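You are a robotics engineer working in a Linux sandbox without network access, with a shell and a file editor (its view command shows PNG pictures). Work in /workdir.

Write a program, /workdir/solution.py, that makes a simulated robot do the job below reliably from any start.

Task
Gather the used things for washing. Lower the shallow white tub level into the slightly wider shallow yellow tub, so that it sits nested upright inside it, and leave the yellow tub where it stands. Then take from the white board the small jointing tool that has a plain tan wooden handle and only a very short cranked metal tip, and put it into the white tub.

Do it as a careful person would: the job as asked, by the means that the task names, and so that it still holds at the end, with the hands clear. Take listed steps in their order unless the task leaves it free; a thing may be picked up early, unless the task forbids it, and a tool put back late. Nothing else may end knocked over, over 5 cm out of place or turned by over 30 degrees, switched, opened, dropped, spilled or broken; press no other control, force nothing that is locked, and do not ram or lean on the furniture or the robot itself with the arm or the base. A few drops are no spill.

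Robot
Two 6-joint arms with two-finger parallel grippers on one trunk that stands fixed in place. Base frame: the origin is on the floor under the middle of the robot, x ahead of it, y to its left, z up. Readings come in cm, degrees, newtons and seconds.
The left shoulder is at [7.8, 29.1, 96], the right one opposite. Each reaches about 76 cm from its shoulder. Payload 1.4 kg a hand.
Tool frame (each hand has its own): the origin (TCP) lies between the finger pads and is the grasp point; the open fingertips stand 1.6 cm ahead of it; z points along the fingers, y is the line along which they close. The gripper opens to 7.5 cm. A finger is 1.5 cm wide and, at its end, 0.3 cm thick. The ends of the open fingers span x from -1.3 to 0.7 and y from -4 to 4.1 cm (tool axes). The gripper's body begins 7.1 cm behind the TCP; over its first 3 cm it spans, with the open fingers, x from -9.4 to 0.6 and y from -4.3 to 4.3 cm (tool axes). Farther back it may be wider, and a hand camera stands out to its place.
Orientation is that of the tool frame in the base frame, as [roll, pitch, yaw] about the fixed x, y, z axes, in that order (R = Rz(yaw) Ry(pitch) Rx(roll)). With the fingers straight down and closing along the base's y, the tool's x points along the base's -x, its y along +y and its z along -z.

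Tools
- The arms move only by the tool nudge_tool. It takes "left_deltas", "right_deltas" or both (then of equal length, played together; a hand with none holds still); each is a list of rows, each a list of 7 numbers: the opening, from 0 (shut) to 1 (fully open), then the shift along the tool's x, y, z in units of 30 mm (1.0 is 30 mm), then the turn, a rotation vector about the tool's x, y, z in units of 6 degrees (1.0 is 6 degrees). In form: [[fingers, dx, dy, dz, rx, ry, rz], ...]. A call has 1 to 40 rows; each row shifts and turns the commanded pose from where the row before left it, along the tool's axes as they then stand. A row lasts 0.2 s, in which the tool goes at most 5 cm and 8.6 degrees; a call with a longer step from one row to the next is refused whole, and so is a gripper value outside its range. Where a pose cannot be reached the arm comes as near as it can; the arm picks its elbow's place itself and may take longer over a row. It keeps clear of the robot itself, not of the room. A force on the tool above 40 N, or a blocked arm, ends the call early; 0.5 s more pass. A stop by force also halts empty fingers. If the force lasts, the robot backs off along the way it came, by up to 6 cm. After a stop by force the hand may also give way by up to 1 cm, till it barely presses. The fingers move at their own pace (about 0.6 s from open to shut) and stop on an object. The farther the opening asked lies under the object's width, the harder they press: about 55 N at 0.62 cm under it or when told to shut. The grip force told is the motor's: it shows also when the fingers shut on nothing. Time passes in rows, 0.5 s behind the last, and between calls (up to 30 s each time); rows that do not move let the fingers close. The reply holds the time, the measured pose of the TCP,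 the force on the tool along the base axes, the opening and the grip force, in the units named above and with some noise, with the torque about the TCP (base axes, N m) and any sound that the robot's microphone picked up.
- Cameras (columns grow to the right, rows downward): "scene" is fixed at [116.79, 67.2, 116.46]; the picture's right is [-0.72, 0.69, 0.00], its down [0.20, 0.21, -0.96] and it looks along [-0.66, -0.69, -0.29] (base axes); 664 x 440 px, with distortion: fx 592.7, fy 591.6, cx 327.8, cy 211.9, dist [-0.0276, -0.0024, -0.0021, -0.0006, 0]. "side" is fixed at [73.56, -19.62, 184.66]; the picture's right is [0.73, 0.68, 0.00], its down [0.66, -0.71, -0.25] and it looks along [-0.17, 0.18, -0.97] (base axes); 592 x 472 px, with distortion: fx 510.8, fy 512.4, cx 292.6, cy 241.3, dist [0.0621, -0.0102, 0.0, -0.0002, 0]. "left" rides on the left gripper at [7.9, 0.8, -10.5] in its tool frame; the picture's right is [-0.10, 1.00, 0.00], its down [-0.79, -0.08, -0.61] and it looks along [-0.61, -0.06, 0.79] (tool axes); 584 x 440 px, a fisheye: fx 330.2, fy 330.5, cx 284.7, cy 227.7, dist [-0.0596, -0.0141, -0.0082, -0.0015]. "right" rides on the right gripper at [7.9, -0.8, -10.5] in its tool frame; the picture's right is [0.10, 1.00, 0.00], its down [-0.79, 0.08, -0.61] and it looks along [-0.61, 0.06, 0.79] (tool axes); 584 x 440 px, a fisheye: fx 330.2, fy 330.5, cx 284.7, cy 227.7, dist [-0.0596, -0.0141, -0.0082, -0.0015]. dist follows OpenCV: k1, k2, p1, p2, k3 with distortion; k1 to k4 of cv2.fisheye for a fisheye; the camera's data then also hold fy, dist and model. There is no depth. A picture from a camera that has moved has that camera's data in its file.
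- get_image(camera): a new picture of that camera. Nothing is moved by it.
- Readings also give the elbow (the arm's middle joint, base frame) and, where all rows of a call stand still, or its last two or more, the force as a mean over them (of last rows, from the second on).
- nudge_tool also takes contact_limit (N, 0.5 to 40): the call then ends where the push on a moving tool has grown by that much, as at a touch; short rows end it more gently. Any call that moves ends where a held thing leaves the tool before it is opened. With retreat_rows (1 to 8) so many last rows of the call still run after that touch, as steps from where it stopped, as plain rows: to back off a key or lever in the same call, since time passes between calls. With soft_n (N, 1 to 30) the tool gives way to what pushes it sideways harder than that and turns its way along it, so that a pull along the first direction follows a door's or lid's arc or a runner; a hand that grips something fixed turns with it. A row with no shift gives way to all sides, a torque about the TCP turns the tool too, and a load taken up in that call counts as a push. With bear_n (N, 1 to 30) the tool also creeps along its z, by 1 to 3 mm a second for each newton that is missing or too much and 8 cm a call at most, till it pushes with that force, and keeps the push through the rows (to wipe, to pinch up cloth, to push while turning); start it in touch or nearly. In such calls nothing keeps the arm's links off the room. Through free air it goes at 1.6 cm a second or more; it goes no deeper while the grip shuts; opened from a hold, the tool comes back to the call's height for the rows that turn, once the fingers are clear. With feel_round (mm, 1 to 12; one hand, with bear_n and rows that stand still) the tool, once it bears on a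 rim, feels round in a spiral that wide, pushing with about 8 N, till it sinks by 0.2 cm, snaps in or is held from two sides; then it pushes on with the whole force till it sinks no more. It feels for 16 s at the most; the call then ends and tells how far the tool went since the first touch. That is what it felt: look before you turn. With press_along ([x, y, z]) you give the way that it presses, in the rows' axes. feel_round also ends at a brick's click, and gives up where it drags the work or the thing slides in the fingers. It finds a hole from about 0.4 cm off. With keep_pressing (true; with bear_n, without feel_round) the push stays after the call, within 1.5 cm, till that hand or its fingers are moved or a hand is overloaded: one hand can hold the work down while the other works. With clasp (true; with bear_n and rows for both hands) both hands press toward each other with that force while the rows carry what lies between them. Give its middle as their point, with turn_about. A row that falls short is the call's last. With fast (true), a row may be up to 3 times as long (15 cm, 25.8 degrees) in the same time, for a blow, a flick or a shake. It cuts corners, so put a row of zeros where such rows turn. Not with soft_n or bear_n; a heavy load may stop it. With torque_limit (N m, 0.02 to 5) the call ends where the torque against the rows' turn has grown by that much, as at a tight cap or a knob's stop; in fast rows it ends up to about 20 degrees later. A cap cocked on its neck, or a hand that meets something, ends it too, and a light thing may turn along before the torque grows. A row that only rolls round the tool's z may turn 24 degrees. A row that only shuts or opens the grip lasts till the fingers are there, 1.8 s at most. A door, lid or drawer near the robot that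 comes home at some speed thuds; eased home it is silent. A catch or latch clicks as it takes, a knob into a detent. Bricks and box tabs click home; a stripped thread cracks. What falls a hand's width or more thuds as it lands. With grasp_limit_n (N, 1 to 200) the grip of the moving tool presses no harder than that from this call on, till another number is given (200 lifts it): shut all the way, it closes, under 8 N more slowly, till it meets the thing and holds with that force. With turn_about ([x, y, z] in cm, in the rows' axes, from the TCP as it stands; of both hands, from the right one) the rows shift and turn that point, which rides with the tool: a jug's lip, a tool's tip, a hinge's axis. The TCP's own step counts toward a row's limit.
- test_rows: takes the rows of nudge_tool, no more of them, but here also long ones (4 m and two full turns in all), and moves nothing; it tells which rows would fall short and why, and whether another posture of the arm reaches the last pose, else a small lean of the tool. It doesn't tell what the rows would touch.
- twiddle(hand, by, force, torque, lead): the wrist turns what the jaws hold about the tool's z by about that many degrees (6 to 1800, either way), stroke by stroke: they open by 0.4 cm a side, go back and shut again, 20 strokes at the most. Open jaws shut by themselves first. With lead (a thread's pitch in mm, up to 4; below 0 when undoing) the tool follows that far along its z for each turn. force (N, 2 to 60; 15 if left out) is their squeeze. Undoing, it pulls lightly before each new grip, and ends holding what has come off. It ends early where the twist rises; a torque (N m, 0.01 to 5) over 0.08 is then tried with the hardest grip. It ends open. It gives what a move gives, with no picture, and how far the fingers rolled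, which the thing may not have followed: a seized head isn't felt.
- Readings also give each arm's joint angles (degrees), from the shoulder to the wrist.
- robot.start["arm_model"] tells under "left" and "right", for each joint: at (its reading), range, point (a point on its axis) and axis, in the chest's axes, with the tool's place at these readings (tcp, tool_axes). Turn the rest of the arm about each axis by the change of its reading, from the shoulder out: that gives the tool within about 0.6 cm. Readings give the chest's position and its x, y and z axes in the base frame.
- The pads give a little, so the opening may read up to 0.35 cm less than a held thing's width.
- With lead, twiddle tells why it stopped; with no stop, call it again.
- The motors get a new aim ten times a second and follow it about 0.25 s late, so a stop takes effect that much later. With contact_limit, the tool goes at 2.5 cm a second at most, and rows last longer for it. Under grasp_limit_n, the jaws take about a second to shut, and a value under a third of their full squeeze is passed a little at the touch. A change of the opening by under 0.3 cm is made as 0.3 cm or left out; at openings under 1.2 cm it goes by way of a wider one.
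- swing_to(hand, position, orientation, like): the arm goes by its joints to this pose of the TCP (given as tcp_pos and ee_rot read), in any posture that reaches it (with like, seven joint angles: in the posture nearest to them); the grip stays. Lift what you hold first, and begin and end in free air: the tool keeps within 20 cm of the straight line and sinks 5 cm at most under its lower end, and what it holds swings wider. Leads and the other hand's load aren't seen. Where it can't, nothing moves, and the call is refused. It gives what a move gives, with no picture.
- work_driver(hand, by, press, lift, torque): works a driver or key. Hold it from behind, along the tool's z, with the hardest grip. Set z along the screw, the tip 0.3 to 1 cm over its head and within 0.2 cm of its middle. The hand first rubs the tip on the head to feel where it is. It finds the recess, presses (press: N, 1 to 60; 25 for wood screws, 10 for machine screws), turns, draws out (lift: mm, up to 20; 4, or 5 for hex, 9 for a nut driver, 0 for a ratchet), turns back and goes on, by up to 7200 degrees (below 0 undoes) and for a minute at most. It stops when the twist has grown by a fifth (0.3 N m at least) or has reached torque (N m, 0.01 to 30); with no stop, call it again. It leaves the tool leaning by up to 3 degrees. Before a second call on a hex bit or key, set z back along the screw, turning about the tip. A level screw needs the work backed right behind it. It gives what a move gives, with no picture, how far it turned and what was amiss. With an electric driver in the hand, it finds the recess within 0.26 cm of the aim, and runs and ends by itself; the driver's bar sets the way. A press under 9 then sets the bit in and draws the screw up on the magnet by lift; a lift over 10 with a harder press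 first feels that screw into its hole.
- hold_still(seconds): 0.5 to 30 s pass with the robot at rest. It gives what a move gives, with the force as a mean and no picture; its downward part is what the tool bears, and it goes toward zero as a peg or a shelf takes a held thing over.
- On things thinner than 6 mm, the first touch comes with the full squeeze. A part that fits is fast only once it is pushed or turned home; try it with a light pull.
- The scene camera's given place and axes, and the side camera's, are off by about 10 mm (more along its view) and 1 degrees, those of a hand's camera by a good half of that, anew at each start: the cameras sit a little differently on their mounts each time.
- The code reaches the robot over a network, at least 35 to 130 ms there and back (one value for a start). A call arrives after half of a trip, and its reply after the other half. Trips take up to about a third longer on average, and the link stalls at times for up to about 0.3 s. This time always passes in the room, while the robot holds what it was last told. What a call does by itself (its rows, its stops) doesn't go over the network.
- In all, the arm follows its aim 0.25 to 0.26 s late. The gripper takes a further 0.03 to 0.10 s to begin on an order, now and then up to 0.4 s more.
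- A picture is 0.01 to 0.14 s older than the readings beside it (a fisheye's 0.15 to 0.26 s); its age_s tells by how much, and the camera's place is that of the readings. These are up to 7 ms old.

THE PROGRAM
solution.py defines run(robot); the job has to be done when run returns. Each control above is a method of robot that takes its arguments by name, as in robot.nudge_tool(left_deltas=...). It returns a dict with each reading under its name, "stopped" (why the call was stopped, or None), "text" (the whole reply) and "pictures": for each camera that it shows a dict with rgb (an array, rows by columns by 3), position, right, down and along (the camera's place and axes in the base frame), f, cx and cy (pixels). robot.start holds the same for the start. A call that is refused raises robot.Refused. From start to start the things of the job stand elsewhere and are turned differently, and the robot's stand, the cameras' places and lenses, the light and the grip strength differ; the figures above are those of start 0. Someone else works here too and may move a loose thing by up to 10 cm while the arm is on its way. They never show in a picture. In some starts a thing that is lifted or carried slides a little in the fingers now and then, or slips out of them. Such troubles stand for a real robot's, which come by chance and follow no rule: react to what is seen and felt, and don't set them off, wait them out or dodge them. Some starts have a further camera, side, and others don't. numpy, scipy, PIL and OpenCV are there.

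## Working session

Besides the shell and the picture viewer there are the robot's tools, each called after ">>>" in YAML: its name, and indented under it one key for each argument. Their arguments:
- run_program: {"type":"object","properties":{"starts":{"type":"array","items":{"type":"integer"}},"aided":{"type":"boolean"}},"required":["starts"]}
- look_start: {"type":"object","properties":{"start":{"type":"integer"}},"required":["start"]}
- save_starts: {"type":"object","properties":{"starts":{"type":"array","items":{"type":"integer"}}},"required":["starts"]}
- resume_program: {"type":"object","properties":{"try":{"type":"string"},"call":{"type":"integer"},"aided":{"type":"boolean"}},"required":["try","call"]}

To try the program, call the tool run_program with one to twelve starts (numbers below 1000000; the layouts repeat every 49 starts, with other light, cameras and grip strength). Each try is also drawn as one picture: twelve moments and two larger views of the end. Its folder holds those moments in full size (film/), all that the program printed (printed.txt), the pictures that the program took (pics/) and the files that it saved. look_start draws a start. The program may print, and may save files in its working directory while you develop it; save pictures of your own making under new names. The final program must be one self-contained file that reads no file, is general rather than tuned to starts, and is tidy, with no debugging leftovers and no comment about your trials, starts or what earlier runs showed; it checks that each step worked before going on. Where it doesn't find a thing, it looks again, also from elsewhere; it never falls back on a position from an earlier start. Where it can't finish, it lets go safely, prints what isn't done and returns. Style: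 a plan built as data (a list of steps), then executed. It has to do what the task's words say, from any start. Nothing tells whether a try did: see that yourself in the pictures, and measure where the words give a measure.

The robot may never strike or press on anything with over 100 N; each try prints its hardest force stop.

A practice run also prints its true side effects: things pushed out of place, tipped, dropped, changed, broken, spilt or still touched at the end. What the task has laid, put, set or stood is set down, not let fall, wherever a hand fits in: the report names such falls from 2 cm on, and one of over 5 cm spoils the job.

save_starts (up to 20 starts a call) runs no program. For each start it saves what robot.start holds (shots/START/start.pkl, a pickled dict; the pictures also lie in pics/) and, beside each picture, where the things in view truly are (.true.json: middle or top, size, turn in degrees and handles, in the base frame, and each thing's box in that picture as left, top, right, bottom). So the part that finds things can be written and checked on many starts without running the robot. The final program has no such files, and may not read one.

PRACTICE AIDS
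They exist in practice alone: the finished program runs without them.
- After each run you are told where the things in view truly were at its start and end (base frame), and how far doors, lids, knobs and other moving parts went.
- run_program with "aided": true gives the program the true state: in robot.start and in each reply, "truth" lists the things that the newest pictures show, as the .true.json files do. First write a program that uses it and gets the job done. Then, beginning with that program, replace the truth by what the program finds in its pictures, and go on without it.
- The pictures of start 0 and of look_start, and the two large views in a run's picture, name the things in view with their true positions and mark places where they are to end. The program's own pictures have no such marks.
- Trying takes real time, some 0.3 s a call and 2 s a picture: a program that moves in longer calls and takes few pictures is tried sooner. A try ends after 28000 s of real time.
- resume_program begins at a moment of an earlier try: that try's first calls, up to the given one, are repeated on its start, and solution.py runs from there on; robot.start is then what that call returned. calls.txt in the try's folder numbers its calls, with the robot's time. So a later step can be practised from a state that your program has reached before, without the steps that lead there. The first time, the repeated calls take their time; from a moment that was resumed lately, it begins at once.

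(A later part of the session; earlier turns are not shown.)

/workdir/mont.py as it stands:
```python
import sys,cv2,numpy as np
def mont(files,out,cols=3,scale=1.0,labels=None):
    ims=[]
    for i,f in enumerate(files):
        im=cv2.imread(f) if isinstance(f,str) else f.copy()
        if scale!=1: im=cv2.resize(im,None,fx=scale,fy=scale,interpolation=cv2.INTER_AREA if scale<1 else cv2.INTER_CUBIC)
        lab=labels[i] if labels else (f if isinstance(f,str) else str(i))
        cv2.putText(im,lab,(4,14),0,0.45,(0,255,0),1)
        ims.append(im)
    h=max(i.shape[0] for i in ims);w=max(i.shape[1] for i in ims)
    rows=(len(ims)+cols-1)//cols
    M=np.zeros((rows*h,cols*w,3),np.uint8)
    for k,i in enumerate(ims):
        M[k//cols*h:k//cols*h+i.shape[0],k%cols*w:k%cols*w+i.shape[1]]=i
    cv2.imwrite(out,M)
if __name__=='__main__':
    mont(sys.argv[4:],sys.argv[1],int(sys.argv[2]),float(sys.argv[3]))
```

```bash
cd /workdir; cat > kin.py <<'E'
import numpy as np
from scipy.spatial.transform import Rotation as Rot
UP=np.array([0,0,1.])
def unit(v):
    v=np.asarray(v,float); return v/np.linalg.norm(v)
def turn(axis,deg): return Rot.from_rotvec(unit(axis)*np.radians(deg)).as_matrix()
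def heading(deg): return np.array([np.cos(np.radians(deg)),np.sin(np.radians(deg)),0.])
DOWN=np.diag([-1.,1,-1])
class Kin:
    """Closed-form kinematics in the elbow-up posture."""
    def __init__(s,start,side):
        m=start['arm_model'][side]
        chest=np.array(start['chest position'])
        P=np.array(m['point'])+chest; A=np.array(m['axis']); s.at=np.array(m['at']); s.range=np.array(m['range'])
        s.P,s.A=P,A
        s.tcp=np.array(m['tcp'])+chest; s.R0=np.array(m['tool_axes']).T
        s.base=P[0]
        out=unit(np.cross(A[1],UP))
        s.out=out
        pl=lambda p: np.array([(p-P[0])@out,p[2]])
        s.sh=pl(P[1]); el=pl(P[3]); wr=pl(P[4])
        s.l1=np.linalg.norm(el-s.sh); s.l2=np.linalg.norm(wr-el)
        z=s.R0[:,2]
        W=P[6]+z*((P[5]-P[6])@z)
        s.l3=np.linalg.norm(pl(W)-wr)
        s.W=s.R0.T@(W-s.tcp)
        ang=lambda v: np.degrees(np.arctan2(v[1],v[0]))
        s.a0=np.array([ang(el-s.sh),ang(wr-el),ang(pl(W)-wr)])
        s.h0=ang(out)
        s.zero=s.raw(s.tcp,s.R0)[0]
        n=np.cross(UP,out)
        s.sign=np.array([A[0][2],-A[1]@n,0,-A[3]@n,-A[4]@n,A[5]@out,A[6]@z]).round()
    def raw(s,p,R):
        W=p+R@s.W
        d=W-s.base; h=np.arctan2(d[1],d[0]); out=np.array([np.cos(h),np.sin(h),0]); n=np.array([-out[1],out[0],0])
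        z=R[:,2]
        a=np.array([z@out,z[2]]); a/=np.linalg.norm(a)+1e-12
        wr=np.array([d@out,W[2]])-s.l3*a-s.sh
        D=np.linalg.norm(wr)
        c=np.clip((D*D-s.l1**2-s.l2**2)/(2*s.l1*s.l2),-1,1)
        e=-np.arccos(c)
        a1=np.arctan2(wr[1],wr[0])-np.arctan2(s.l2*np.sin(e),s.l1+s.l2*np.cos(e))
        a3=np.arctan2(a[1],a[0])
        q5=np.arcsin(np.clip(z@n,-1,1))
        x0=-(out*-a[1]+UP*a[0])
        q6=np.arctan2(np.cross(x0,R[:,0])@z,x0@R[:,0])
        return np.degrees([h,a1,0,e,a3-a1-e,q5,q6]),s.l1+s.l2-D
    def ik(s,p,R):
        r,slack=s.raw(np.asarray(p,float),R)
        q=s.at+s.sign*((r-s.zero+180)%360-180)
        return q,slack
    def margin(s,p,R):
        q,slack=s.ik(p,R)
        m=np.minimum(q-s.range[:,0],s.range[:,1]-q)[[0,1,4,5,6]].min()
        return slack,m
    def fk(s,q):
        R=np.eye(3);t=np.zeros(3)
        for i in range(7):
            if i==2: continue
            r=turn(s.A[i],q[i]-s.at[i]); t=t+R@(s.P[i]-r@s.P[i]); R=R@r
        return R@s.tcp+t,R@s.R0
if __name__=='__main__':
    import pickle
    d=pickle.load(open('shots/0/start.pkl','rb'))
    for side in('left','right'):
        k=Kin(d,side); print(k.l1,k.l2,k.l3,k.W,k.sh,k.sign,k.zero)
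        rng=np.random.default_rng(0)
        for i in range(5):
            q=k.at+rng.uniform(-40,40,7);q[2]=0
            p,R=k.fk(q); print((k.ik(p,R)[0]-q).round(2))
        q=k.at.copy();q[3]=175;p,R=k.fk(q);print(k.ik(p,R))
        q=k.at.copy();q[3]=160;p,R=k.fk(q);print(k.ik(p,R))
E
python3 kin.py
```

```text
26.40352435301706 25.218352182100674 7.4003222031048415 [-4.40073665e+00 -5.04037943e-03 -1.66265100e+01] [ 1.99461775 96.01      ] [-1. -1.  0. -1. -1.  1. -1.] [-2.61904133e+01  8.22099328e+01  0.00000000e+00 -7.27373153e+01
 -9.96129568e+01  9.06016818e-02 -2.58811196e+01]
[0.01 0.   0.   0.   0.   0.01 0.01]
[-0.  0.  0.  0. -0.  0.  0.]
[ 0. -0.  0.  0. -0.  0.  0.]
[-0.  0.  0.  0. -0. -0.  0.]
[-0.  0.  0. -0.  0.  0. -0.]
(array([ 26.23219644,   7.77454703,   0.        , 175.00296917,
        85.84247788,  90.04324965,  25.87653977]), np.float64(43.123317261858254))
(array([ 26.20005525,   7.77166018,   0.        , 160.00251548,
        85.84582312,  90.07597082,  25.87954595]), np.float64(36.585314393205756))
26.40259456912338 25.224010386895973 7.4029903078761485 [-4.39824222e+00  5.28091230e-03 -1.66285080e+01] [ 2.00322018 96.01      ] [ 1. -1.  0. -1. -1. -1.  1.] [  42.28545554   75.93111988    0.          -65.12231893 -100.61755159
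    0.41466887   42.10423526]
[ 0. -0.  0.  0. -0.  0.  0.]
[ 0.  0.  0.  0. -0.  0. -0.]
[-0. -0.  0.  0. -0.  0. -0.]
[ 0.  0.  0.  0.  0.  0. -0.]
[ 0.   -0.    0.    0.01 -0.    0.   -0.  ]
(array([ 42.28939395,  14.06982185,   0.        , 174.99207497,
        86.86811808,  89.57968315,  42.09795417]), np.float64(43.1299822798872))
(array([ 42.28239441,  14.0764614 ,   0.        , 159.99312052,
        86.86042127,  89.58666959,  42.09955641]), np.float64(36.59155732621086))
```

```bash
cd /workdir; cat > exp_common.py <<'E'
import pickle,time
def rpy(R): return Rot.from_matrix(R).as_euler('xyz',degrees=True)
def pose_of(r,side): return np.array(r[side+'_tcp_pos'],float),Rot.from_euler('xyz',r[side+'_ee_rot'],degrees=True).as_matrix()
def rows_to(p0,R0,p1,R1,g,step=3.0,rot=6.0,hold=0):
    rv=Rot.from_matrix(R0.T@R1).as_rotvec()
    n=int(max(1,np.ceil(np.linalg.norm(p1-p0)/step),np.ceil(np.degrees(np.linalg.norm(rv))/rot)))
    rows=[];R=R0
    for i in range(n):
        rows.append([g,*(R.T@(p1-p0)/n/3),*(np.degrees(rv)/n/6)])
        R=R@Rot.from_rotvec(rv/n).as_matrix()
    rows+= [[g,0,0,0,0,0,0]]*hold
    return [[float(x) for x in r] for r in rows]
def tool(head,tilt,roll=0):
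    return turn(UP,head)@turn([0,1,0],-tilt)@DOWN@turn([0,0,1],roll)
E
cat > exp1.py <<'E'
def run(robot):
    st=robot.start
    print([k for k in dir(robot) if not k.startswith('_')])
    print(st.get('truth'))
    T={t['name']:t for t in st['truth']}
    K={s:Kin(st,s) for s in('left','right')}
    cmd={s:pose_of(st,s) for s in K}
    log=[]
    def go(side,p,R,g=1,pic=True):
        p=np.array(p,float)
        print('goal',side,p.round(1),rpy(R).round(1),K[side].margin(p,R))
        t=time.time()
        r=robot.nudge_tool(**{side+'_deltas':rows_to(*cmd[side],p,R,g,hold=2)})
        cmd[side]=(p,R)
        q,Q=pose_of(r,side)
        print(' took',round(time.time()-t,2),'t',r['t'],'err',(q-p).round(2),np.degrees(Rot.from_matrix(Q@R.T).as_rotvec()).round(1),r[side+'_force'],r['stopped'],list(r['pictures']))
        if len(log)==0: print(r['text'])
        if pic:
            r=robot.get_image(camera=side)
            if len(log)==0: print(r['text'],r.keys())
            log.append((side,p,R,r))
    j=np.array(T['short jointer']['centre'])
    y=np.array(T['mortar tub']['centre']);w=np.array(T['adhesive tub']['centre'])
    go('right',j+[-18,0,20],tool(0,0))
    go('right',j+[-12,0,14],tool(0,10))
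    go('right',j+[-6,0,8],tool(22,25))
    go('right',j+[-5,2,4],tool(22,30))
    go('right',j+[-10,-5,10],tool(40,15))
    go('right',j+[-10,8,10],tool(-20,15))
    go('right',j+[-25,0,22],tool(0,0))
    go('left',y+[-18,8,20],tool(-25,0))
    go('left',y+[-8,4,12],tool(-25,15))
    go('left',w+[-18,0,18],tool(-8,15))
    go('left',w+[-10,0,9],tool(-8,30))
    go('left',w+[-10,0,9],tool(-8,30),g=0)
    for c in('scene','side'):
        log.append((c,None,None,robot.get_image(camera=c)))
    pickle.dump(log,open('log.pkl','wb'))
E
cat kin.py | sed '/^if __name__/,$d' > k0.py; cat k0.py exp_common.py exp1.py > solution.py
```

```text
(no output)
```

>>> run_program:
  starts: [1]
  aided: true

```text
start 1: the program ran to its end; ended at 28 s after 26 calls; force stops 0; side effects: none; picture: runs/004_start1/film.png
truly, at the start (base frame, cm): adhesive tub middle [53.5, 12.5, 79.4], turned 28.0 degrees; mortar tub middle [48.5, -9.0, 79.7], turned 122.0 degrees; short jointer middle [63.0, -32.3, 79.2], turned 22.0 degrees
truly, at the end (base frame, cm): adhesive tub middle [53.5, 12.5, 79.4], turned 28.0 degrees; mortar tub middle [48.5, -9.0, 79.7], turned 122.0 degrees; short jointer middle [66.0, -32.7, 79.2], turned 21.0 degrees; safety drawer middle [67.4, 5.9, 63.4], slid to 0.0 (shut 0.0, open 33.0); pointing jointer middle [67.8, -42.6, 79.2], turned -14.0 degrees; tan rag middle [70.7, -8.9, 76.5], its own corners [[78.9, -4.2, 76.9], [64.7, -7.3, 76.3], [66.3, -17.0, 76.7], [69.2, -3.0, 76.3]], 62% lying open
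truly, parts that move: safety drawer slides from 0 (shut) to 330 (open) mm: 0 at the start, 0 to 0 on the way, 0 at the end
oached as far as the arm can: row 8 (row 8: joint 4 at its end (1 is at the shoulder); short by 2.9 cm and 0.0 degrees)
right joints allow a turn about the tool's z of: [120.0, -120.0]
chest position: [-0.02, 0.01, 96.0]
chest axes: [[1.0, 0.0, 0.0], [0.0, 1.0, 0.0], [0.0, 0.0, 1.0]]
taken dict_keys(['stopped', 'text', 'taken', 'truth', 'pictures'])
goal right [ 51.  -32.3  93.2] [180.  10. 180.] (np.float64(3.284907013402382), np.float64(16.21156221739274))
 took 0.46 t 3.9 err [-2.16  1.93  0.83] [-0.2 -0.8 -0. ] [-4.4, -0.6, 0.0] None []
goal right [ 57.  -32.3  87.2] [-180.   25. -158.] (np.float64(5.664126514892189), np.float64(43.25767133815184))
 took 0.56 t 6.0 err [-2.08  1.96  0.82] [-0.1 -0.7 -0.5] [-2.4, 1.2, 0.8] None []
goal right [ 58.  -30.3  83.2] [-180.   30. -158.] (np.float64(7.947408863035712), np.float64(58.83398313170012))
 took 0.56 t 7.5 err [-2.07  1.65  0.74] [-0.4 -0.8 -0.2] [1.3, 0.2, 1.5] None []
goal right [ 53.  -37.3  89.2] [-180.   15. -140.] (np.float64(3.9559965160126893), np.float64(23.09141112234984))
 took 0.53 t 9.4 err [-2.15  2.24  0.03] [ 0.4  0.2 -0.2] [-1.2, 0.9, -1.6] None []
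goal right [ 53.  -24.3  89.2] [180.  15. 160.] (np.float64(4.6231420753257595), np.float64(28.23886397480284))
 took 0.89 t 12.7 err [-2.27  1.76  0.39] [ 0.4 -0.8  0.4] [-5.4, -1.9, -0.1] None []
goal right [ 38.  -32.3 101.2] [180.   0. 180.] (np.float64(6.414824088331706), np.float64(1.0679062760828373))
 took 0.68 t 15.2 err [-2.24  2.   -0.43] [-0.2  0.3 -0.3] [0.4, 0.5, -2.0] None []
goal left [30.5 -1.  99.7] [-180.    0.  155.] (np.float64(1.7068565010387502), np.float64(-6.864882378919688))
 took 0.98 t 18.9 err [-0.36  4.    0.25] [-0.5 -0.3  2. ] [-5.4, 7.6, -4.6] None []
goal left [40.5 -5.  91.7] [-180.   15.  155.] (np.float64(2.06055903965062), np.float64(18.57916121910681))
 took 0.56 t 21.0 err [-0.42  4.05  0.81] [-0.8 -0.3  2.2] [-2.0, 1.7, 1.2] None []
goal left [35.5 12.5 97.4] [-180.   15.  172.] (np.float64(11.68860838626916), np.float64(25.82761663749399))
 took 0.65 t 23.5 err [-0.61  3.82 -0.19] [ 0.1 -0.3  2.2] [3.0, -2.3, 1.6] None []
goal left [43.5 12.5 88.4] [180.  30. 172.] (np.float64(16.447763217383084), np.float64(62.6968960749913))
 took 0.54 t 25.6 err [-0.81  4.11  0.4 ] [-0.8 -0.3  2.1] [-1.7, 0.4, 1.6] None []
goal left [43.5 12.5 88.4] [180.  30. 172.] (np.float64(16.447763217383084), np.float64(62.6968960749913))
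 took 0.42 t 27.3 err [-0.81  4.11  0.39] [-0.8 -0.3  2.1] [-0.3, -0.1, 2.1] None []
```

```bash
cd /workdir; ls runs/004_start1 runs/004_start1/*/; head -c 3500 runs/004_start1/printed.txt; cat runs/004_start1/calls.txt | head -8
```

```text
runs/004_start1:
calls.txt
film
film.png
log.pkl
pics
printed.txt
solution.py

runs/004_start1/film/:
00_0s.png
01_6s.png
02_6s.png
03_13s.png
04_13s.png
05_19s.png
06_19s.png
07_26s.png
08_26s.png
09_27s.png
10_27s.png
11_28s.png

runs/004_start1/pics/:
000_left.json
000_left.png
000_right.json
000_right.png
000_scene.json
000_scene.png
000_side.json
000_side.png
002_right.json
002_right.png
004_right.json
004_right.png
007_right.json
007_right.png
009_right.json
009_right.png
011_right.json
011_right.png
014_right.json
014_right.png
016_right.json
016_right.png
019_left.json
019_left.png
021_left.json
021_left.png
023_left.json
023_left.png
026_left.json
026_left.png
028_left.json
028_left.png
029_scene.json
029_scene.png
030_side.json
030_side.png
['Refused', 'start']
[{'name': 'adhesive tub', 'centre': [53.5, 12.5, 79.4], 'size': [13.4, 13.1, 6.4], 'yaw': 28.0, 'tilt': 0, 'foot_top_z': [76.2, 82.6]}, {'name': 'mortar tub', 'centre': [48.5, -9.0, 79.7], 'size': [14.6, 14.2, 7.0], 'yaw': 122.0, 'tilt': 0, 'foot_top_z': [76.2, 83.1]}, {'name': 'short jointer', 'centre': [63.0, -32.3, 79.2], 'size': [15.6, 8.1, 2.6], 'yaw': 22.0, 'tilt': 2, 'foot_top_z': [77.6, 80.7]}]
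goal right [ 45.  -32.3  99.2] [180.   0. 180.] (np.float64(2.0086393439956254), np.float64(-5.114220344871072))
 took 0.66 t 2.2 err [-2.46  1.93  0.24] [-0.3 -0.5 -0.1] [-6.1, 0.0, -3.2] None []
t: 2.2
left_tcp_pos: [27.31, 44.85, 102.02]
left_ee_rot: [179.3, 0.1, -179.8]
left_force: [0.1, 0.0, -0.3]
left_torque: [0.03, -0.02, 0.02]
left_width: 7.5
left_grasp_force: 0.1
left_joint angles: [-29.7, 5.7, 0.0, 89.5, 84.4, 90.5, -29.5]
left_elbow: [9.99, 32.28, 122.31]
right_tcp_pos: [42.54, -30.37, 99.44]
right_ee_rot: [-179.7, 0.5, 179.9]
right_force: [-6.1, 0.0, -3.2]
right_torque: [-0.03, -0.01, -0.08]
right_width: 7.5
right_grasp_force: 0.1
right_joint angles: [-0.5, 32.2, 0.0, 59.7, 87.6, 90.3, -0.4]
right_elbow: [22.1, -30.11, 118.3]
right hand out of reach, approached as far as the arm can: row 8 (row 8: joint 4 at its end (1 is at the shoulder); short by 2.9 cm and 0.0 degrees)
right joints allow a turn about the tool's z of: [120.0, -120.0]
chest position: [-0.02, 0.01, 96.0]
chest axes: [[1.0, 0.0, 0.0], [0.0, 1.0, 0.0], [0.0, 0.0, 1.0]]
taken dict_keys(['stopped', 'text', 'taken', 'truth', 'pictures'])
goal right [ 51.  -32.3  93.2] [180.  10. 180.] (np.float64(3.284907013402382), np.float64(16.21156221739274))
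 took 0.46 t 3.9 err [-2.16  1.93  0.83] [-0.2 -0.8 -0. ] [-4.4, -0.6, 0.0] None []
goal right [ 57.  -32.3  87.2] [-180.   25. -158.] (np.float64(5.664126514892189), np.float64(43.25767133815184))
 took 0.56 t 6.0 err [-2.08  1.96  0.82] [-0.1 -0.7 -0.5] [-2.4, 1.2, 0.8] None []
goal right [ 58.  -30.3  83.2] [-180.   30. -158.] (np.float64(7.947408863035712), np.float64(58.83398313170012))
 took 0.56 t 7.5 err [-2.07  1.65  0.74] [-0.4 -0.8 -0.2] [1.3, 0.2, 1.5] None []
goal right [ 53.  -37.3  89.2] [-180.   15. -140.] (np.float64(3.9559965160126893), np.float64(23.09141112234984))
 took 0.53 t 9.4 err [-2.15  2.24  0.03] [ 0.4  0.2 -0.2] [-1.2, 0.9, -1.6] None []
goal right [ 53.  -24.3  89.2] [180.  15. 160.] (np.float64(4.6231420753257595), np.float64(28.23886397480284))
 took 0.89 t 12.7 err [-2.27  1.76  0.39] [ 0.4 -0.8  0.4] [-5.4, -1.9, -0.1] None []
goal right [ 38.  -32.3 101.2] [180.   0. 180.] (np.float64(6.414824088331706), np.float64(1.0679062760828373))
 took 0.68 t 15.2 err [-2.24  2.   -0.43] [-0.2  0.3 -0.3] [0.4, 0.5, -2.0] None []
goal left [30.5 -1.  99.7] [-180.    0.  155.] (np.float64(1.7068565010387502), np.float64(-6.864882378919688))
 took 0.98 t 18.9 err [-0.36  4.    0.25] [-0.5 -0.3  2. ] [-5.4, 7.6, -4.6] None []
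goal left [40.5 -5.  91.7] [-180.   15.  155.] (np.float64(2.06055903965062), np.float64(18.57916121910681))
 took 0.56 t 21.0 err [-0.42  4.05  0.81] [-0.8 -0.3  2.2] [-2.0, 1.7, 1.2] None []
goal left [35.5 12.5 97.4] [-180.   15.  172.] (np.float64(11.68860838626916), np.float64(25.82761663749399))
 took 0.65 t 23.5 err [-0.61  3.82 -0.19] [ 0.1 -0.3  2.2] [3.0, -2.3, 1.6] None []
goal left [43.5 12.5 88.4] [180.  30. 172.] (np.float64(16.447763217383084), np.float64(62.6968960749913))
 took 0.54 t 25.6 err [-0.81  4.11  0.4 ] [-0.8 -0.3  2.1] [-1.7, 0.4, 11 2.2 s nudge_tool
2 2.3 s get_image
3 3.9 s nudge_tool
4 4.0 s get_image
5 6.0 s nudge_tool
6 6.1 s get_image
7 7.5 s nudge_tool
8 7.6 s get_image
```

View /workdir/runs/004_start1/film.png

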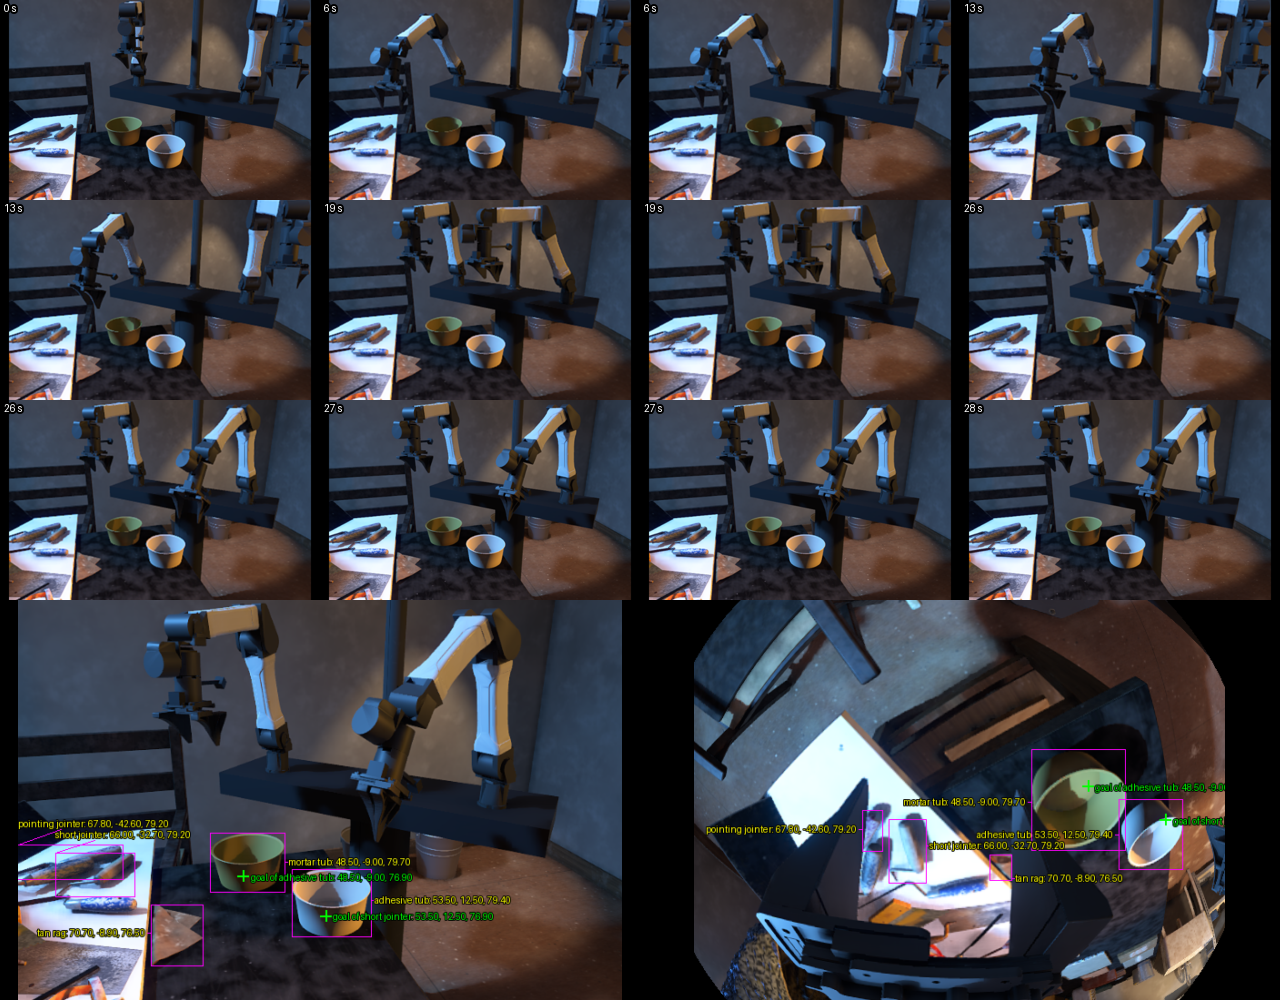

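```bash
cd /workdir; P=runs/004_start1/pics; python3 mont.py my/a.png 3 1 $P/{002,004,007,009,011,014}_right.png $P/{021,026,028}_left.png; python3 -c "
import pickle
for s,p,R,r in pickle.load(open('runs/004_start1/log.pkl','rb')):
    print(s,[(t['name'],t.get('centre')) for t in r['truth'] if 'short' in t['name']], r['pictures'][s]['age_s'])
"
```

```text
right [('short jointer', [63.0, -32.3, 79.2])] 0.234
right [('short jointer', [63.0, -32.3, 79.2])] 0.261
right [('short jointer', [63.0, -32.3, 79.2])] 0.253
right [('short jointer', [66.0, -32.7, 79.2])] 0.237
right [('short jointer', [66.0, -32.7, 79.2])] 0.243
right [('short jointer', [66.0, -32.7, 79.2])] 0.254
right [('short jointer', [66.0, -32.7, 79.2])] 0.244
left [('short jointer', [66.0, -32.7, 79.2])] 0.241
left [('short jointer', [66.0, -32.7, 79.2])] 0.21
left [('short jointer', [66.0, -32.7, 79.2])] 0.224
left [('short jointer', [66.0, -32.7, 79.2])] 0.239
left [('short jointer', [66.0, -32.7, 79.2])] 0.223
scene [('short jointer', [66.0, -32.7, 79.2])] 0.114
side [('short jointer', [66.0, -32.7, 79.2])] 0.106
```

View /workdir/my/a.png

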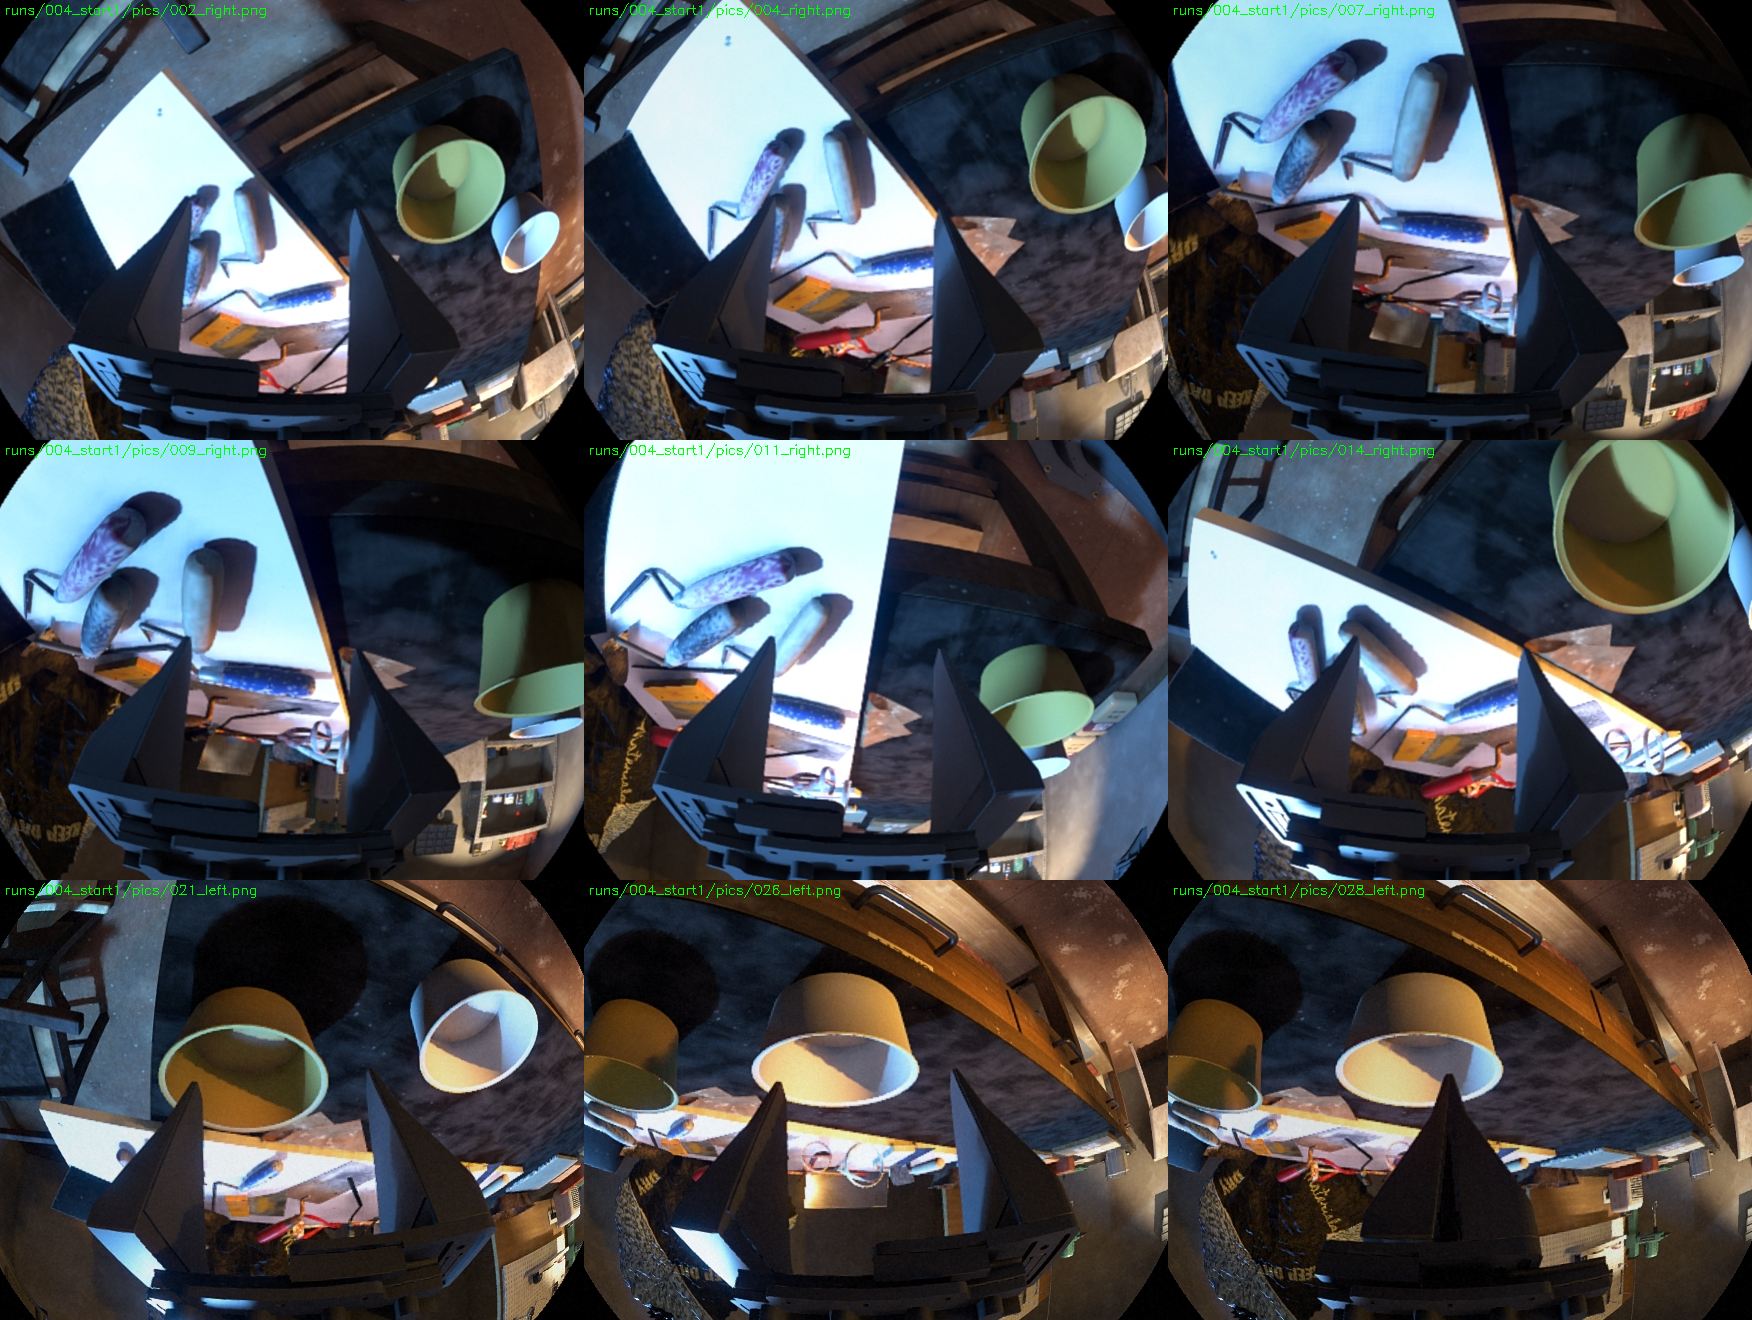

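```bash
cd /workdir; cat > cam.py <<'E'
import numpy as np, cv2
class View:
    def __init__(s,p):
        s.rgb=p['rgb']; s.pos=np.array(p['position'],float)
        A=np.array([p['right'],p['down'],p['along']],float).T
        u,_,vt=np.linalg.svd(A); s.R=u@vt
        s.f=np.array([p['f'],p.get('fy',p['f'])]); s.c=np.array([p['cx'],p['cy']])
        s.k=np.array(p.get('dist',np.zeros(5))); s.fish=p.get('model')=='fisheye'
    def pix(s,q):
        x,y,z=q[...,0],q[...,1],q[...,2];k=s.k
        if s.fish:
            r=np.hypot(x,y)+1e-9;t=np.minimum(np.arctan2(r,z),1.25);t2=t*t
            g=t*(1+t2*(k[0]+t2*(k[1]+t2*(k[2]+t2*k[3]))))/r
            return np.stack([x*g,y*g],-1)*s.f+s.c
        z=np.maximum(z,1e-3);x=np.clip(x/z,-1.5,1.5);y=np.clip(y/z,-1.5,1.5);r2=x*x+y*y
        g=1+r2*(k[0]+r2*(k[1]+r2*k[4]))
        return np.stack([x*g+2*k[2]*x*y+k[3]*(r2+2*x*x),y*g+k[2]*(r2+2*y*y)+2*k[3]*x*y],-1)*s.f+s.c
    def project(s,P): return s.pix((np.asarray(P,float)-s.pos)@s.R)
    def ray(s,uv):
        K=np.array([[s.f[0],0,s.c[0]],[0,s.f[1],s.c[1]],[0,0,1]]);uv=np.asarray(uv,float).reshape(-1,1,2)
        xy=(cv2.fisheye.undistortPoints(uv,K,s.k) if s.fish else cv2.undistortPoints(uv,K,s.k))[:,0]
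        d=np.c_[xy,np.ones(len(xy))];return d/np.linalg.norm(d,axis=1,keepdims=True)
E
cat > z.py <<'E'
import pickle,cv2,numpy as np
from cam import View
from mont import mont
exec(open('k0.py').read()+open('exp_common.py').read())
ims=[];L=[]
for s in range(0,12):
    d=pickle.load(open(f'shots/{s}/start.pkl','rb'))
    side='right' if s%2 else 'left'
    v=View(d['pictures'][side]);p,R=pose_of(d,side)
    if s<2: print(R.T@(v.pos-p),(R.T@v.R).T.round(3))
    im=(255*(v.rgb[...,::-1]/255.)**.6).astype(np.uint8)
    im=cv2.resize(im[170:260,150:410],None,fx=2.4,fy=2.4,interpolation=cv2.INTER_CUBIC)
    for x in(.7,0,-1.3):
      for y in(-3.75,3.75):
        uv=(v.project(p+R@[x,y,1.6])-[150,170]+.5)*2.4-.5
        cv2.circle(im,tuple(uv.round().astype(int).tolist()),2,(0,0,255),-1)
    ims.append(im);L.append(f'{s} {side} {v.f} {v.c}')
mont(ims,'my/a.png',3,1,L)
im=cv2.imread('runs/004_start1/pics/029_scene.png');im=(255*(im/255.)**.6).astype(np.uint8)
a=cv2.imread('shots/6/pics/000_scene.png');a=(255*(a/255.)**.6).astype(np.uint8)
b=cv2.imread('shots/46/pics/000_scene.png');b=(255*(b/255.)**.6).astype(np.uint8)
mont([im[20:180,120:280],a[10:170,130:290],b[0:160,140:300]],'my/b.png',3,3.5)
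E
python3 z.py
```

```text
[  7.90241215   0.75715286 -10.55491837] [[-0.097  0.995 -0.001]
 [-0.786 -0.077 -0.613]
 [-0.61  -0.059  0.79 ]]
[  7.92119323  -0.82485654 -10.57259238] [[ 0.096  0.995 -0.   ]
 [-0.787  0.076 -0.612]
 [-0.609  0.059  0.791]]
```

View /workdir/my/a.png

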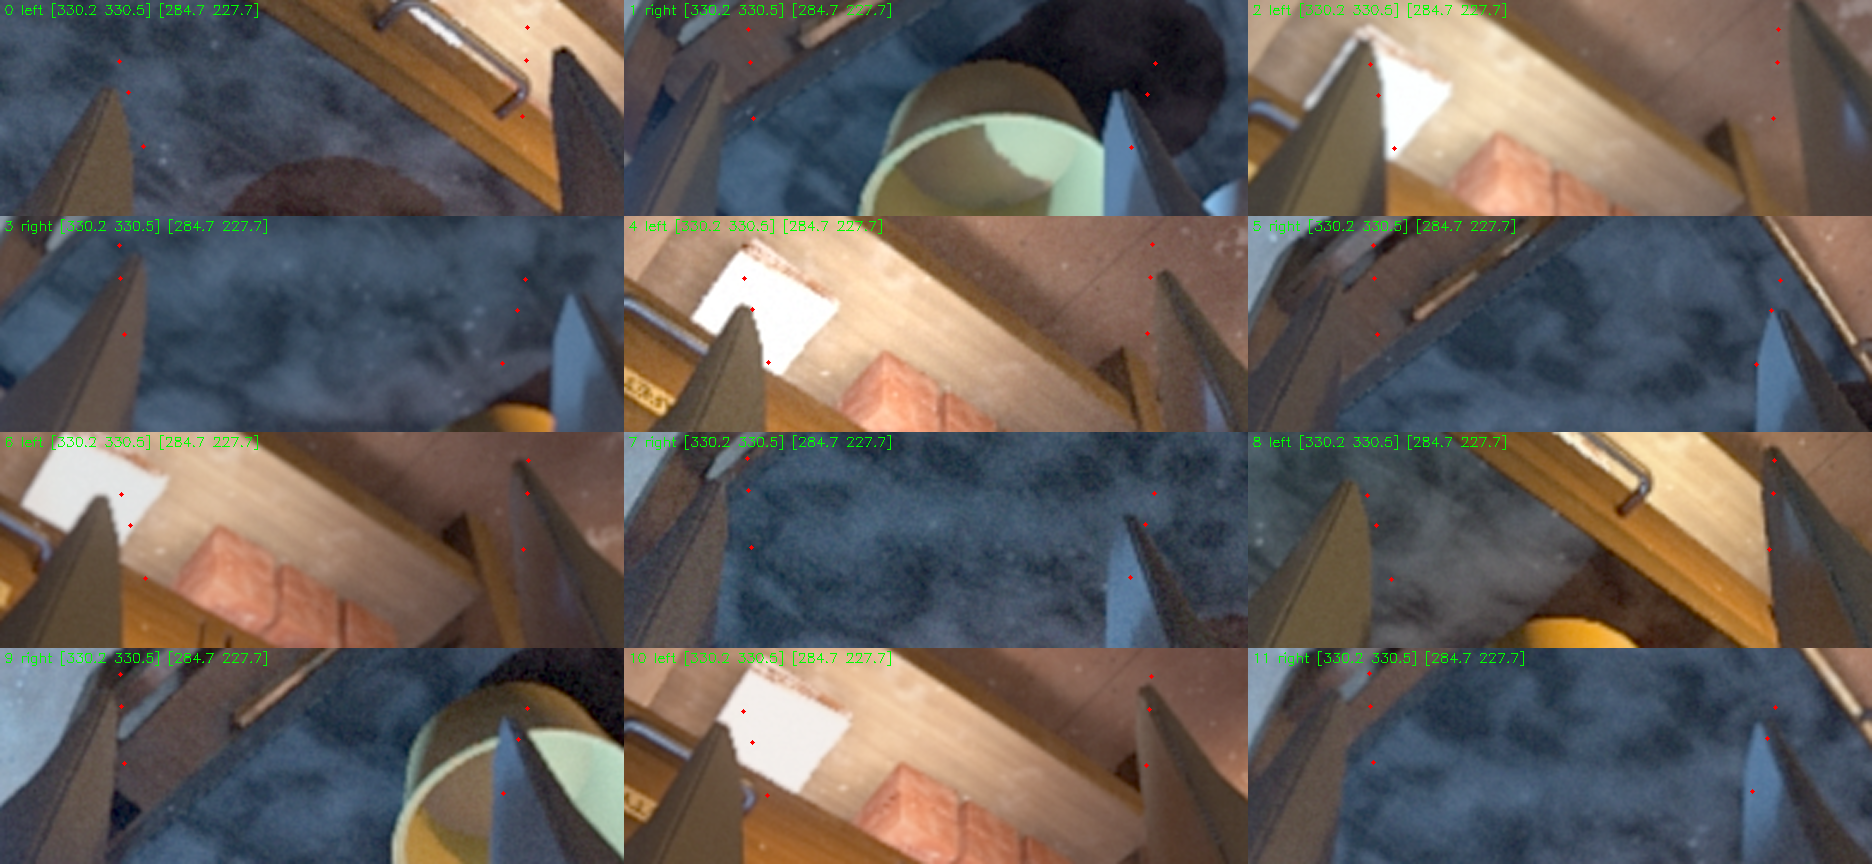

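View /workdir/my/b.png

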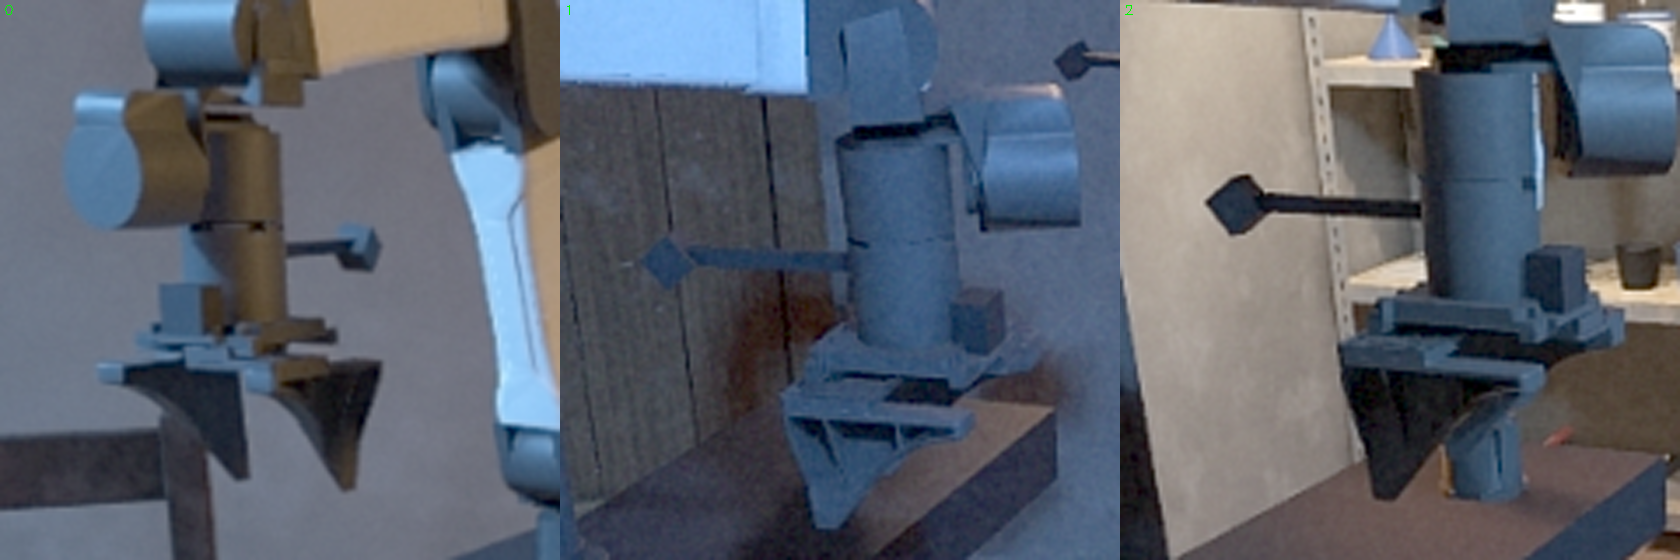

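```bash
cd /workdir; cat > reach.py <<'E'
import pickle,itertools
exec(open('k0.py').read()+open('exp_common.py').read())
d=pickle.load(open('shots/0/start.pkl','rb'))
K={s:Kin(d,s) for s in('left','right')}
def tubgrasp(c,az,sg,th,z):
    e=heading(az);al=np.radians(9)
    dn=-np.cos(al)*UP-np.sin(al)*e;n=np.cos(al)*e-np.sin(al)*UP
    y=sg*n;x=np.cross(y,dn)
    R=np.array([x,y,dn]).T@turn([0,1,0],-th)
    return np.array([c[0],c[1],z])+6.35*e,R
k=K['left']
for D in(40,45,50,55,58,60,62,64,66,68,70,72,74,75,76,77):
    c=(6+D,30)
    out=[]
    for th in range(0,80,5):
        ok=[]
        for az in range(0,360,10):
            for sg in(1,):
                good=True
                for z in(82.3,90.7 if D<=66 else 85):
                    s,m=k.margin(*tubgrasp(c,az,sg,th,z))
                    if s<0.7 or m<4: good=False
                if good: ok.append(az)
        if ok: out.append((th,ok[0],ok[-1]))
    print(D,out[:5])
k=K['right']
print('jointer')
for D,rel in((58,19),(54,23),(63,66),(64,75),(68,62),(68,71)):
    h=np.array([6+D,-30,79.2]);res=[]
    for s,g,th,be in itertools.product((0,2,3.5),(0,10,20,30),range(0,70,5),range(0,45,5)):
        p=h-s*heading(rel)
        R=turn(UP,rel-g)@turn([1,0,0],-be)@turn([0,1,0],-th)@DOWN
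        sl,m=k.margin(p,R)
        if sl>0.5 and m>3: res.append(((th/45)**2+(be/25)**2+(g/15)**2+s/10,s,g,th,be,round(sl,1),round((R@[7.9,0,-10.5])[2],1)))
    print(D,rel,[tuple(np.round(r,1).tolist()) for r in sorted(res)[:4]])
    print('    ',[tuple(np.round(r,1).tolist()) for r in sorted(res) if r[2]==0][:4])
E
python3 reach.py
```

```text
40 [(0, 80, 200), (5, 60, 200), (10, 50, 200), (15, 40, 190), (20, 30, 190)]
45 [(0, 110, 200), (5, 90, 200), (10, 80, 200), (15, 70, 190), (20, 60, 190)]
50 [(0, 130, 200), (5, 120, 200), (10, 110, 200), (15, 90, 190), (20, 80, 190)]
55 [(0, 150, 200), (5, 150, 200), (10, 130, 200), (15, 120, 190), (20, 110, 190)]
58 [(0, 170, 200), (5, 170, 200), (10, 160, 200), (15, 140, 190), (20, 130, 190)]
60 [(0, 190, 200), (20, 150, 170), (25, 130, 170), (30, 110, 170), (35, 100, 170)]
62 [(30, 130, 150), (35, 110, 160), (40, 100, 160), (45, 90, 160), (50, 80, 160)]
64 [(35, 130, 140), (40, 110, 150), (45, 100, 150), (50, 90, 160), (55, 80, 160)]
66 [(40, 130, 130), (45, 110, 140), (50, 90, 150), (55, 90, 150), (60, 80, 150)]
68 [(45, 110, 140), (50, 100, 150), (55, 90, 150), (60, 80, 150), (65, 80, 150)]
70 [(50, 110, 130), (55, 100, 140), (60, 90, 150), (65, 80, 150), (70, 80, 150)]
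72 [(55, 120, 130), (60, 100, 140), (65, 90, 140), (70, 90, 140), (75, 80, 150)]
74 [(65, 110, 130), (70, 100, 140), (75, 90, 140)]
75 [(70, 110, 130), (75, 100, 130)]
76 [(75, 110, 130)]
77 []
jointer
58 19 [(0.3, 0.0, 0.0, 25.0, 0.0, 1.0, 6.2), (0.3, 0.0, 0.0, 25.0, 5.0, 1.7, 6.2), (0.4, 2.0, 0.0, 20.0, 0.0, 0.9, 7.2), (0.4, 2.0, 0.0, 20.0, 5.0, 1.6, 7.1)]
     [(0.3, 0.0, 0.0, 25.0, 0.0, 1.0, 6.2), (0.3, 0.0, 0.0, 25.0, 5.0, 1.7, 6.2), (0.4, 2.0, 0.0, 20.0, 0.0, 0.9, 7.2), (0.4, 2.0, 0.0, 20.0, 5.0, 1.6, 7.1)]
54 23 [(0.1, 0.0, 0.0, 15.0, 0.0, 0.9, 8.1), (0.2, 0.0, 0.0, 15.0, 5.0, 1.7, 8.1), (0.2, 0.0, 0.0, 20.0, 0.0, 2.9, 7.2), (0.2, 0.0, 0.0, 20.0, 5.0, 3.7, 7.1)]
     [(0.1, 0.0, 0.0, 15.0, 0.0, 0.9, 8.1), (0.2, 0.0, 0.0, 15.0, 5.0, 1.7, 8.1), (0.2, 0.0, 0.0, 20.0, 0.0, 2.9, 7.2), (0.2, 0.0, 0.0, 20.0, 5.0, 3.7, 7.1)]
63 66 [(1.1, 0.0, 0.0, 30.0, 20.0, 1.0, 4.8), (1.1, 0.0, 0.0, 15.0, 25.0, 0.5, 7.3), (1.1, 2.0, 0.0, 25.0, 20.0, 1.0, 5.8), (1.2, 3.5, 0.0, 20.0, 20.0, 0.9, 6.7)]
     [(1.1, 0.0, 0.0, 30.0, 20.0, 1.0, 4.8), (1.1, 0.0, 0.0, 15.0, 25.0, 0.5, 7.3), (1.1, 2.0, 0.0, 25.0, 20.0, 1.0, 5.8), (1.2, 3.5, 0.0, 20.0, 20.0, 0.9, 6.7)]
64 75 [(1.3, 0.0, 0.0, 25.0, 25.0, 0.8, 5.6), (1.4, 2.0, 0.0, 20.0, 25.0, 0.8, 6.5), (1.4, 0.0, 0.0, 30.0, 25.0, 1.1, 4.7), (1.5, 3.5, 0.0, 15.0, 25.0, 0.7, 7.3)]
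     [(1.3, 0.0, 0.0, 25.0, 25.0, 0.8, 5.6), (1.4, 2.0, 0.0, 20.0, 25.0, 0.8, 6.5), (1.4, 0.0, 0.0, 30.0, 25.0, 1.1, 4.7), (1.5, 3.5, 0.0, 15.0, 25.0, 0.7, 7.3)]
68 62 [(2.1, 2.0, 0.0, 30.0, 30.0, 0.6, 4.5), (2.1, 3.5, 0.0, 40.0, 25.0, 0.6, 2.7), (2.2, 2.0, 0.0, 45.0, 25.0, 0.5, 1.7), (2.2, 0.0, 0.0, 40.0, 30.0, 0.9, 2.6)]
     [(2.1, 2.0, 0.0, 30.0, 30.0, 0.6, 4.5), (2.1, 3.5, 0.0, 40.0, 25.0, 0.6, 2.7), (2.2, 2.0, 0.0, 45.0, 25.0, 0.5, 1.7), (2.2, 0.0, 0.0, 40.0, 30.0, 0.9, 2.6)]
68 71 [(2.3, 0.0, 0.0, 25.0, 35.0, 0.5, 5.1), (2.4, 2.0, 0.0, 20.0, 35.0, 0.7, 5.9), (2.4, 0.0, 0.0, 30.0, 35.0, 0.9, 4.2), (2.4, 3.5, 0.0, 15.0, 35.0, 0.5, 6.6)]
     [(2.3, 0.0, 0.0, 25.0, 35.0, 0.5, 5.1), (2.4, 2.0, 0.0, 20.0, 35.0, 0.7, 5.9), (2.4, 0.0, 0.0, 30.0, 35.0, 0.9, 4.2), (2.4, 3.5, 0.0, 15.0, 35.0, 0.5, 6.6)]
```

```bash
cd /workdir; cat > exp2.py <<'E'
def run(robot):
    st=robot.start
    T={t['name']:t for t in st['truth']}
    K={s:Kin(st,s) for s in('left','right')}
    last=[st]
    log=[]
    def go(side,p,R,g=1,pic=True):
        p=np.array(p,float)
        mg=K[side].margin(p,R)
        if mg[0]<0.3 or mg[1]<2: print('skip',side,p,mg); return
        for i in range(2):
            r=robot.nudge_tool(**{side+'_deltas':rows_to(*pose_of(last[0],side),p,R,g,hold=2)})
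            last[0]=r
            q,Q=pose_of(r,side)
            print(side,i,'err',(q-p).round(2),np.degrees(Rot.from_matrix(Q@R.T).as_rotvec()).round(1),r[side+'_force'],r['stopped'])
        if pic:
            im=robot.get_image(camera=side)
            log.append((side,r,im))
            for t in im['truth']: T[t['name']]=t
    c=lambda n: np.array(T[n]['centre'])
    J='short jointer';Y='mortar tub';W='adhesive tub'
    go('right',c(J)+[-22,0,19],tool(0,0))
    go('right',c(J)+[-14,0,11],tool(0,5))
    for g in(1,.66,.33,0): go('right',c(J)+[-22,-16,7],tool(-10,0),g=g)
    go('right',c(J)+[-8,-2,9],tool(22,15))
    go('right',c(J)+[-6,0,6],tool(22,20))
    go('right',c(J)+[-4,2,5],tool(22,20))
    go('right',c(J)+[-4,2,7],tool(22,20))
    go('right',c(J)+[-5,-3,7],tool(100,0)@turn([1,0,0],0))
    go('right',c(J)+[-8,-6,8],tool(70,10))
    go('right',c(J)+[-8,6,8],tool(-40,15))
    go('right',c(J)+[-8,6,10],tool(-70,10))
    go('right',c(Y)+[-8,-8,13],tool(30,10))
    go('right',c(Y)+[-2,-2,8],tool(30,15))
    go('right',c(Y)+[-2,-2,8],tool(30,40))
    go('right',c(Y)+[0,-4,8],tool(90,10))
    go('right',c(Y)+[0,4,8],tool(-40,20))
    go('right',[30,-35,102],tool(0,5),pic=False)
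    go('left',c(W)+[-22,8,20],tool(-15,5))
    go('left',c(W)+[-12,4,14],tool(-15,15))
    go('left',c(W)+[-3,1,8],tool(-15,25))
    go('left',c(W)+[-3,1,8],tool(-15,45))
    go('left',c(W)+[-5,-3,8],tool(45,20))
    go('left',c(W)+[-3,5,8],tool(-70,20))
    go('left',c(Y)+[-6,6,12],tool(-40,20))
    go('left',c(Y)+[-3,3,8],tool(-40,35))
    for cc in('scene','side'):
        log.append((cc,None,robot.get_image(camera=cc)))
    pickle.dump(log,open('log.pkl','wb'))
E
cat k0.py exp_common.py exp2.py > solution.py
```

```text
(no output)
```

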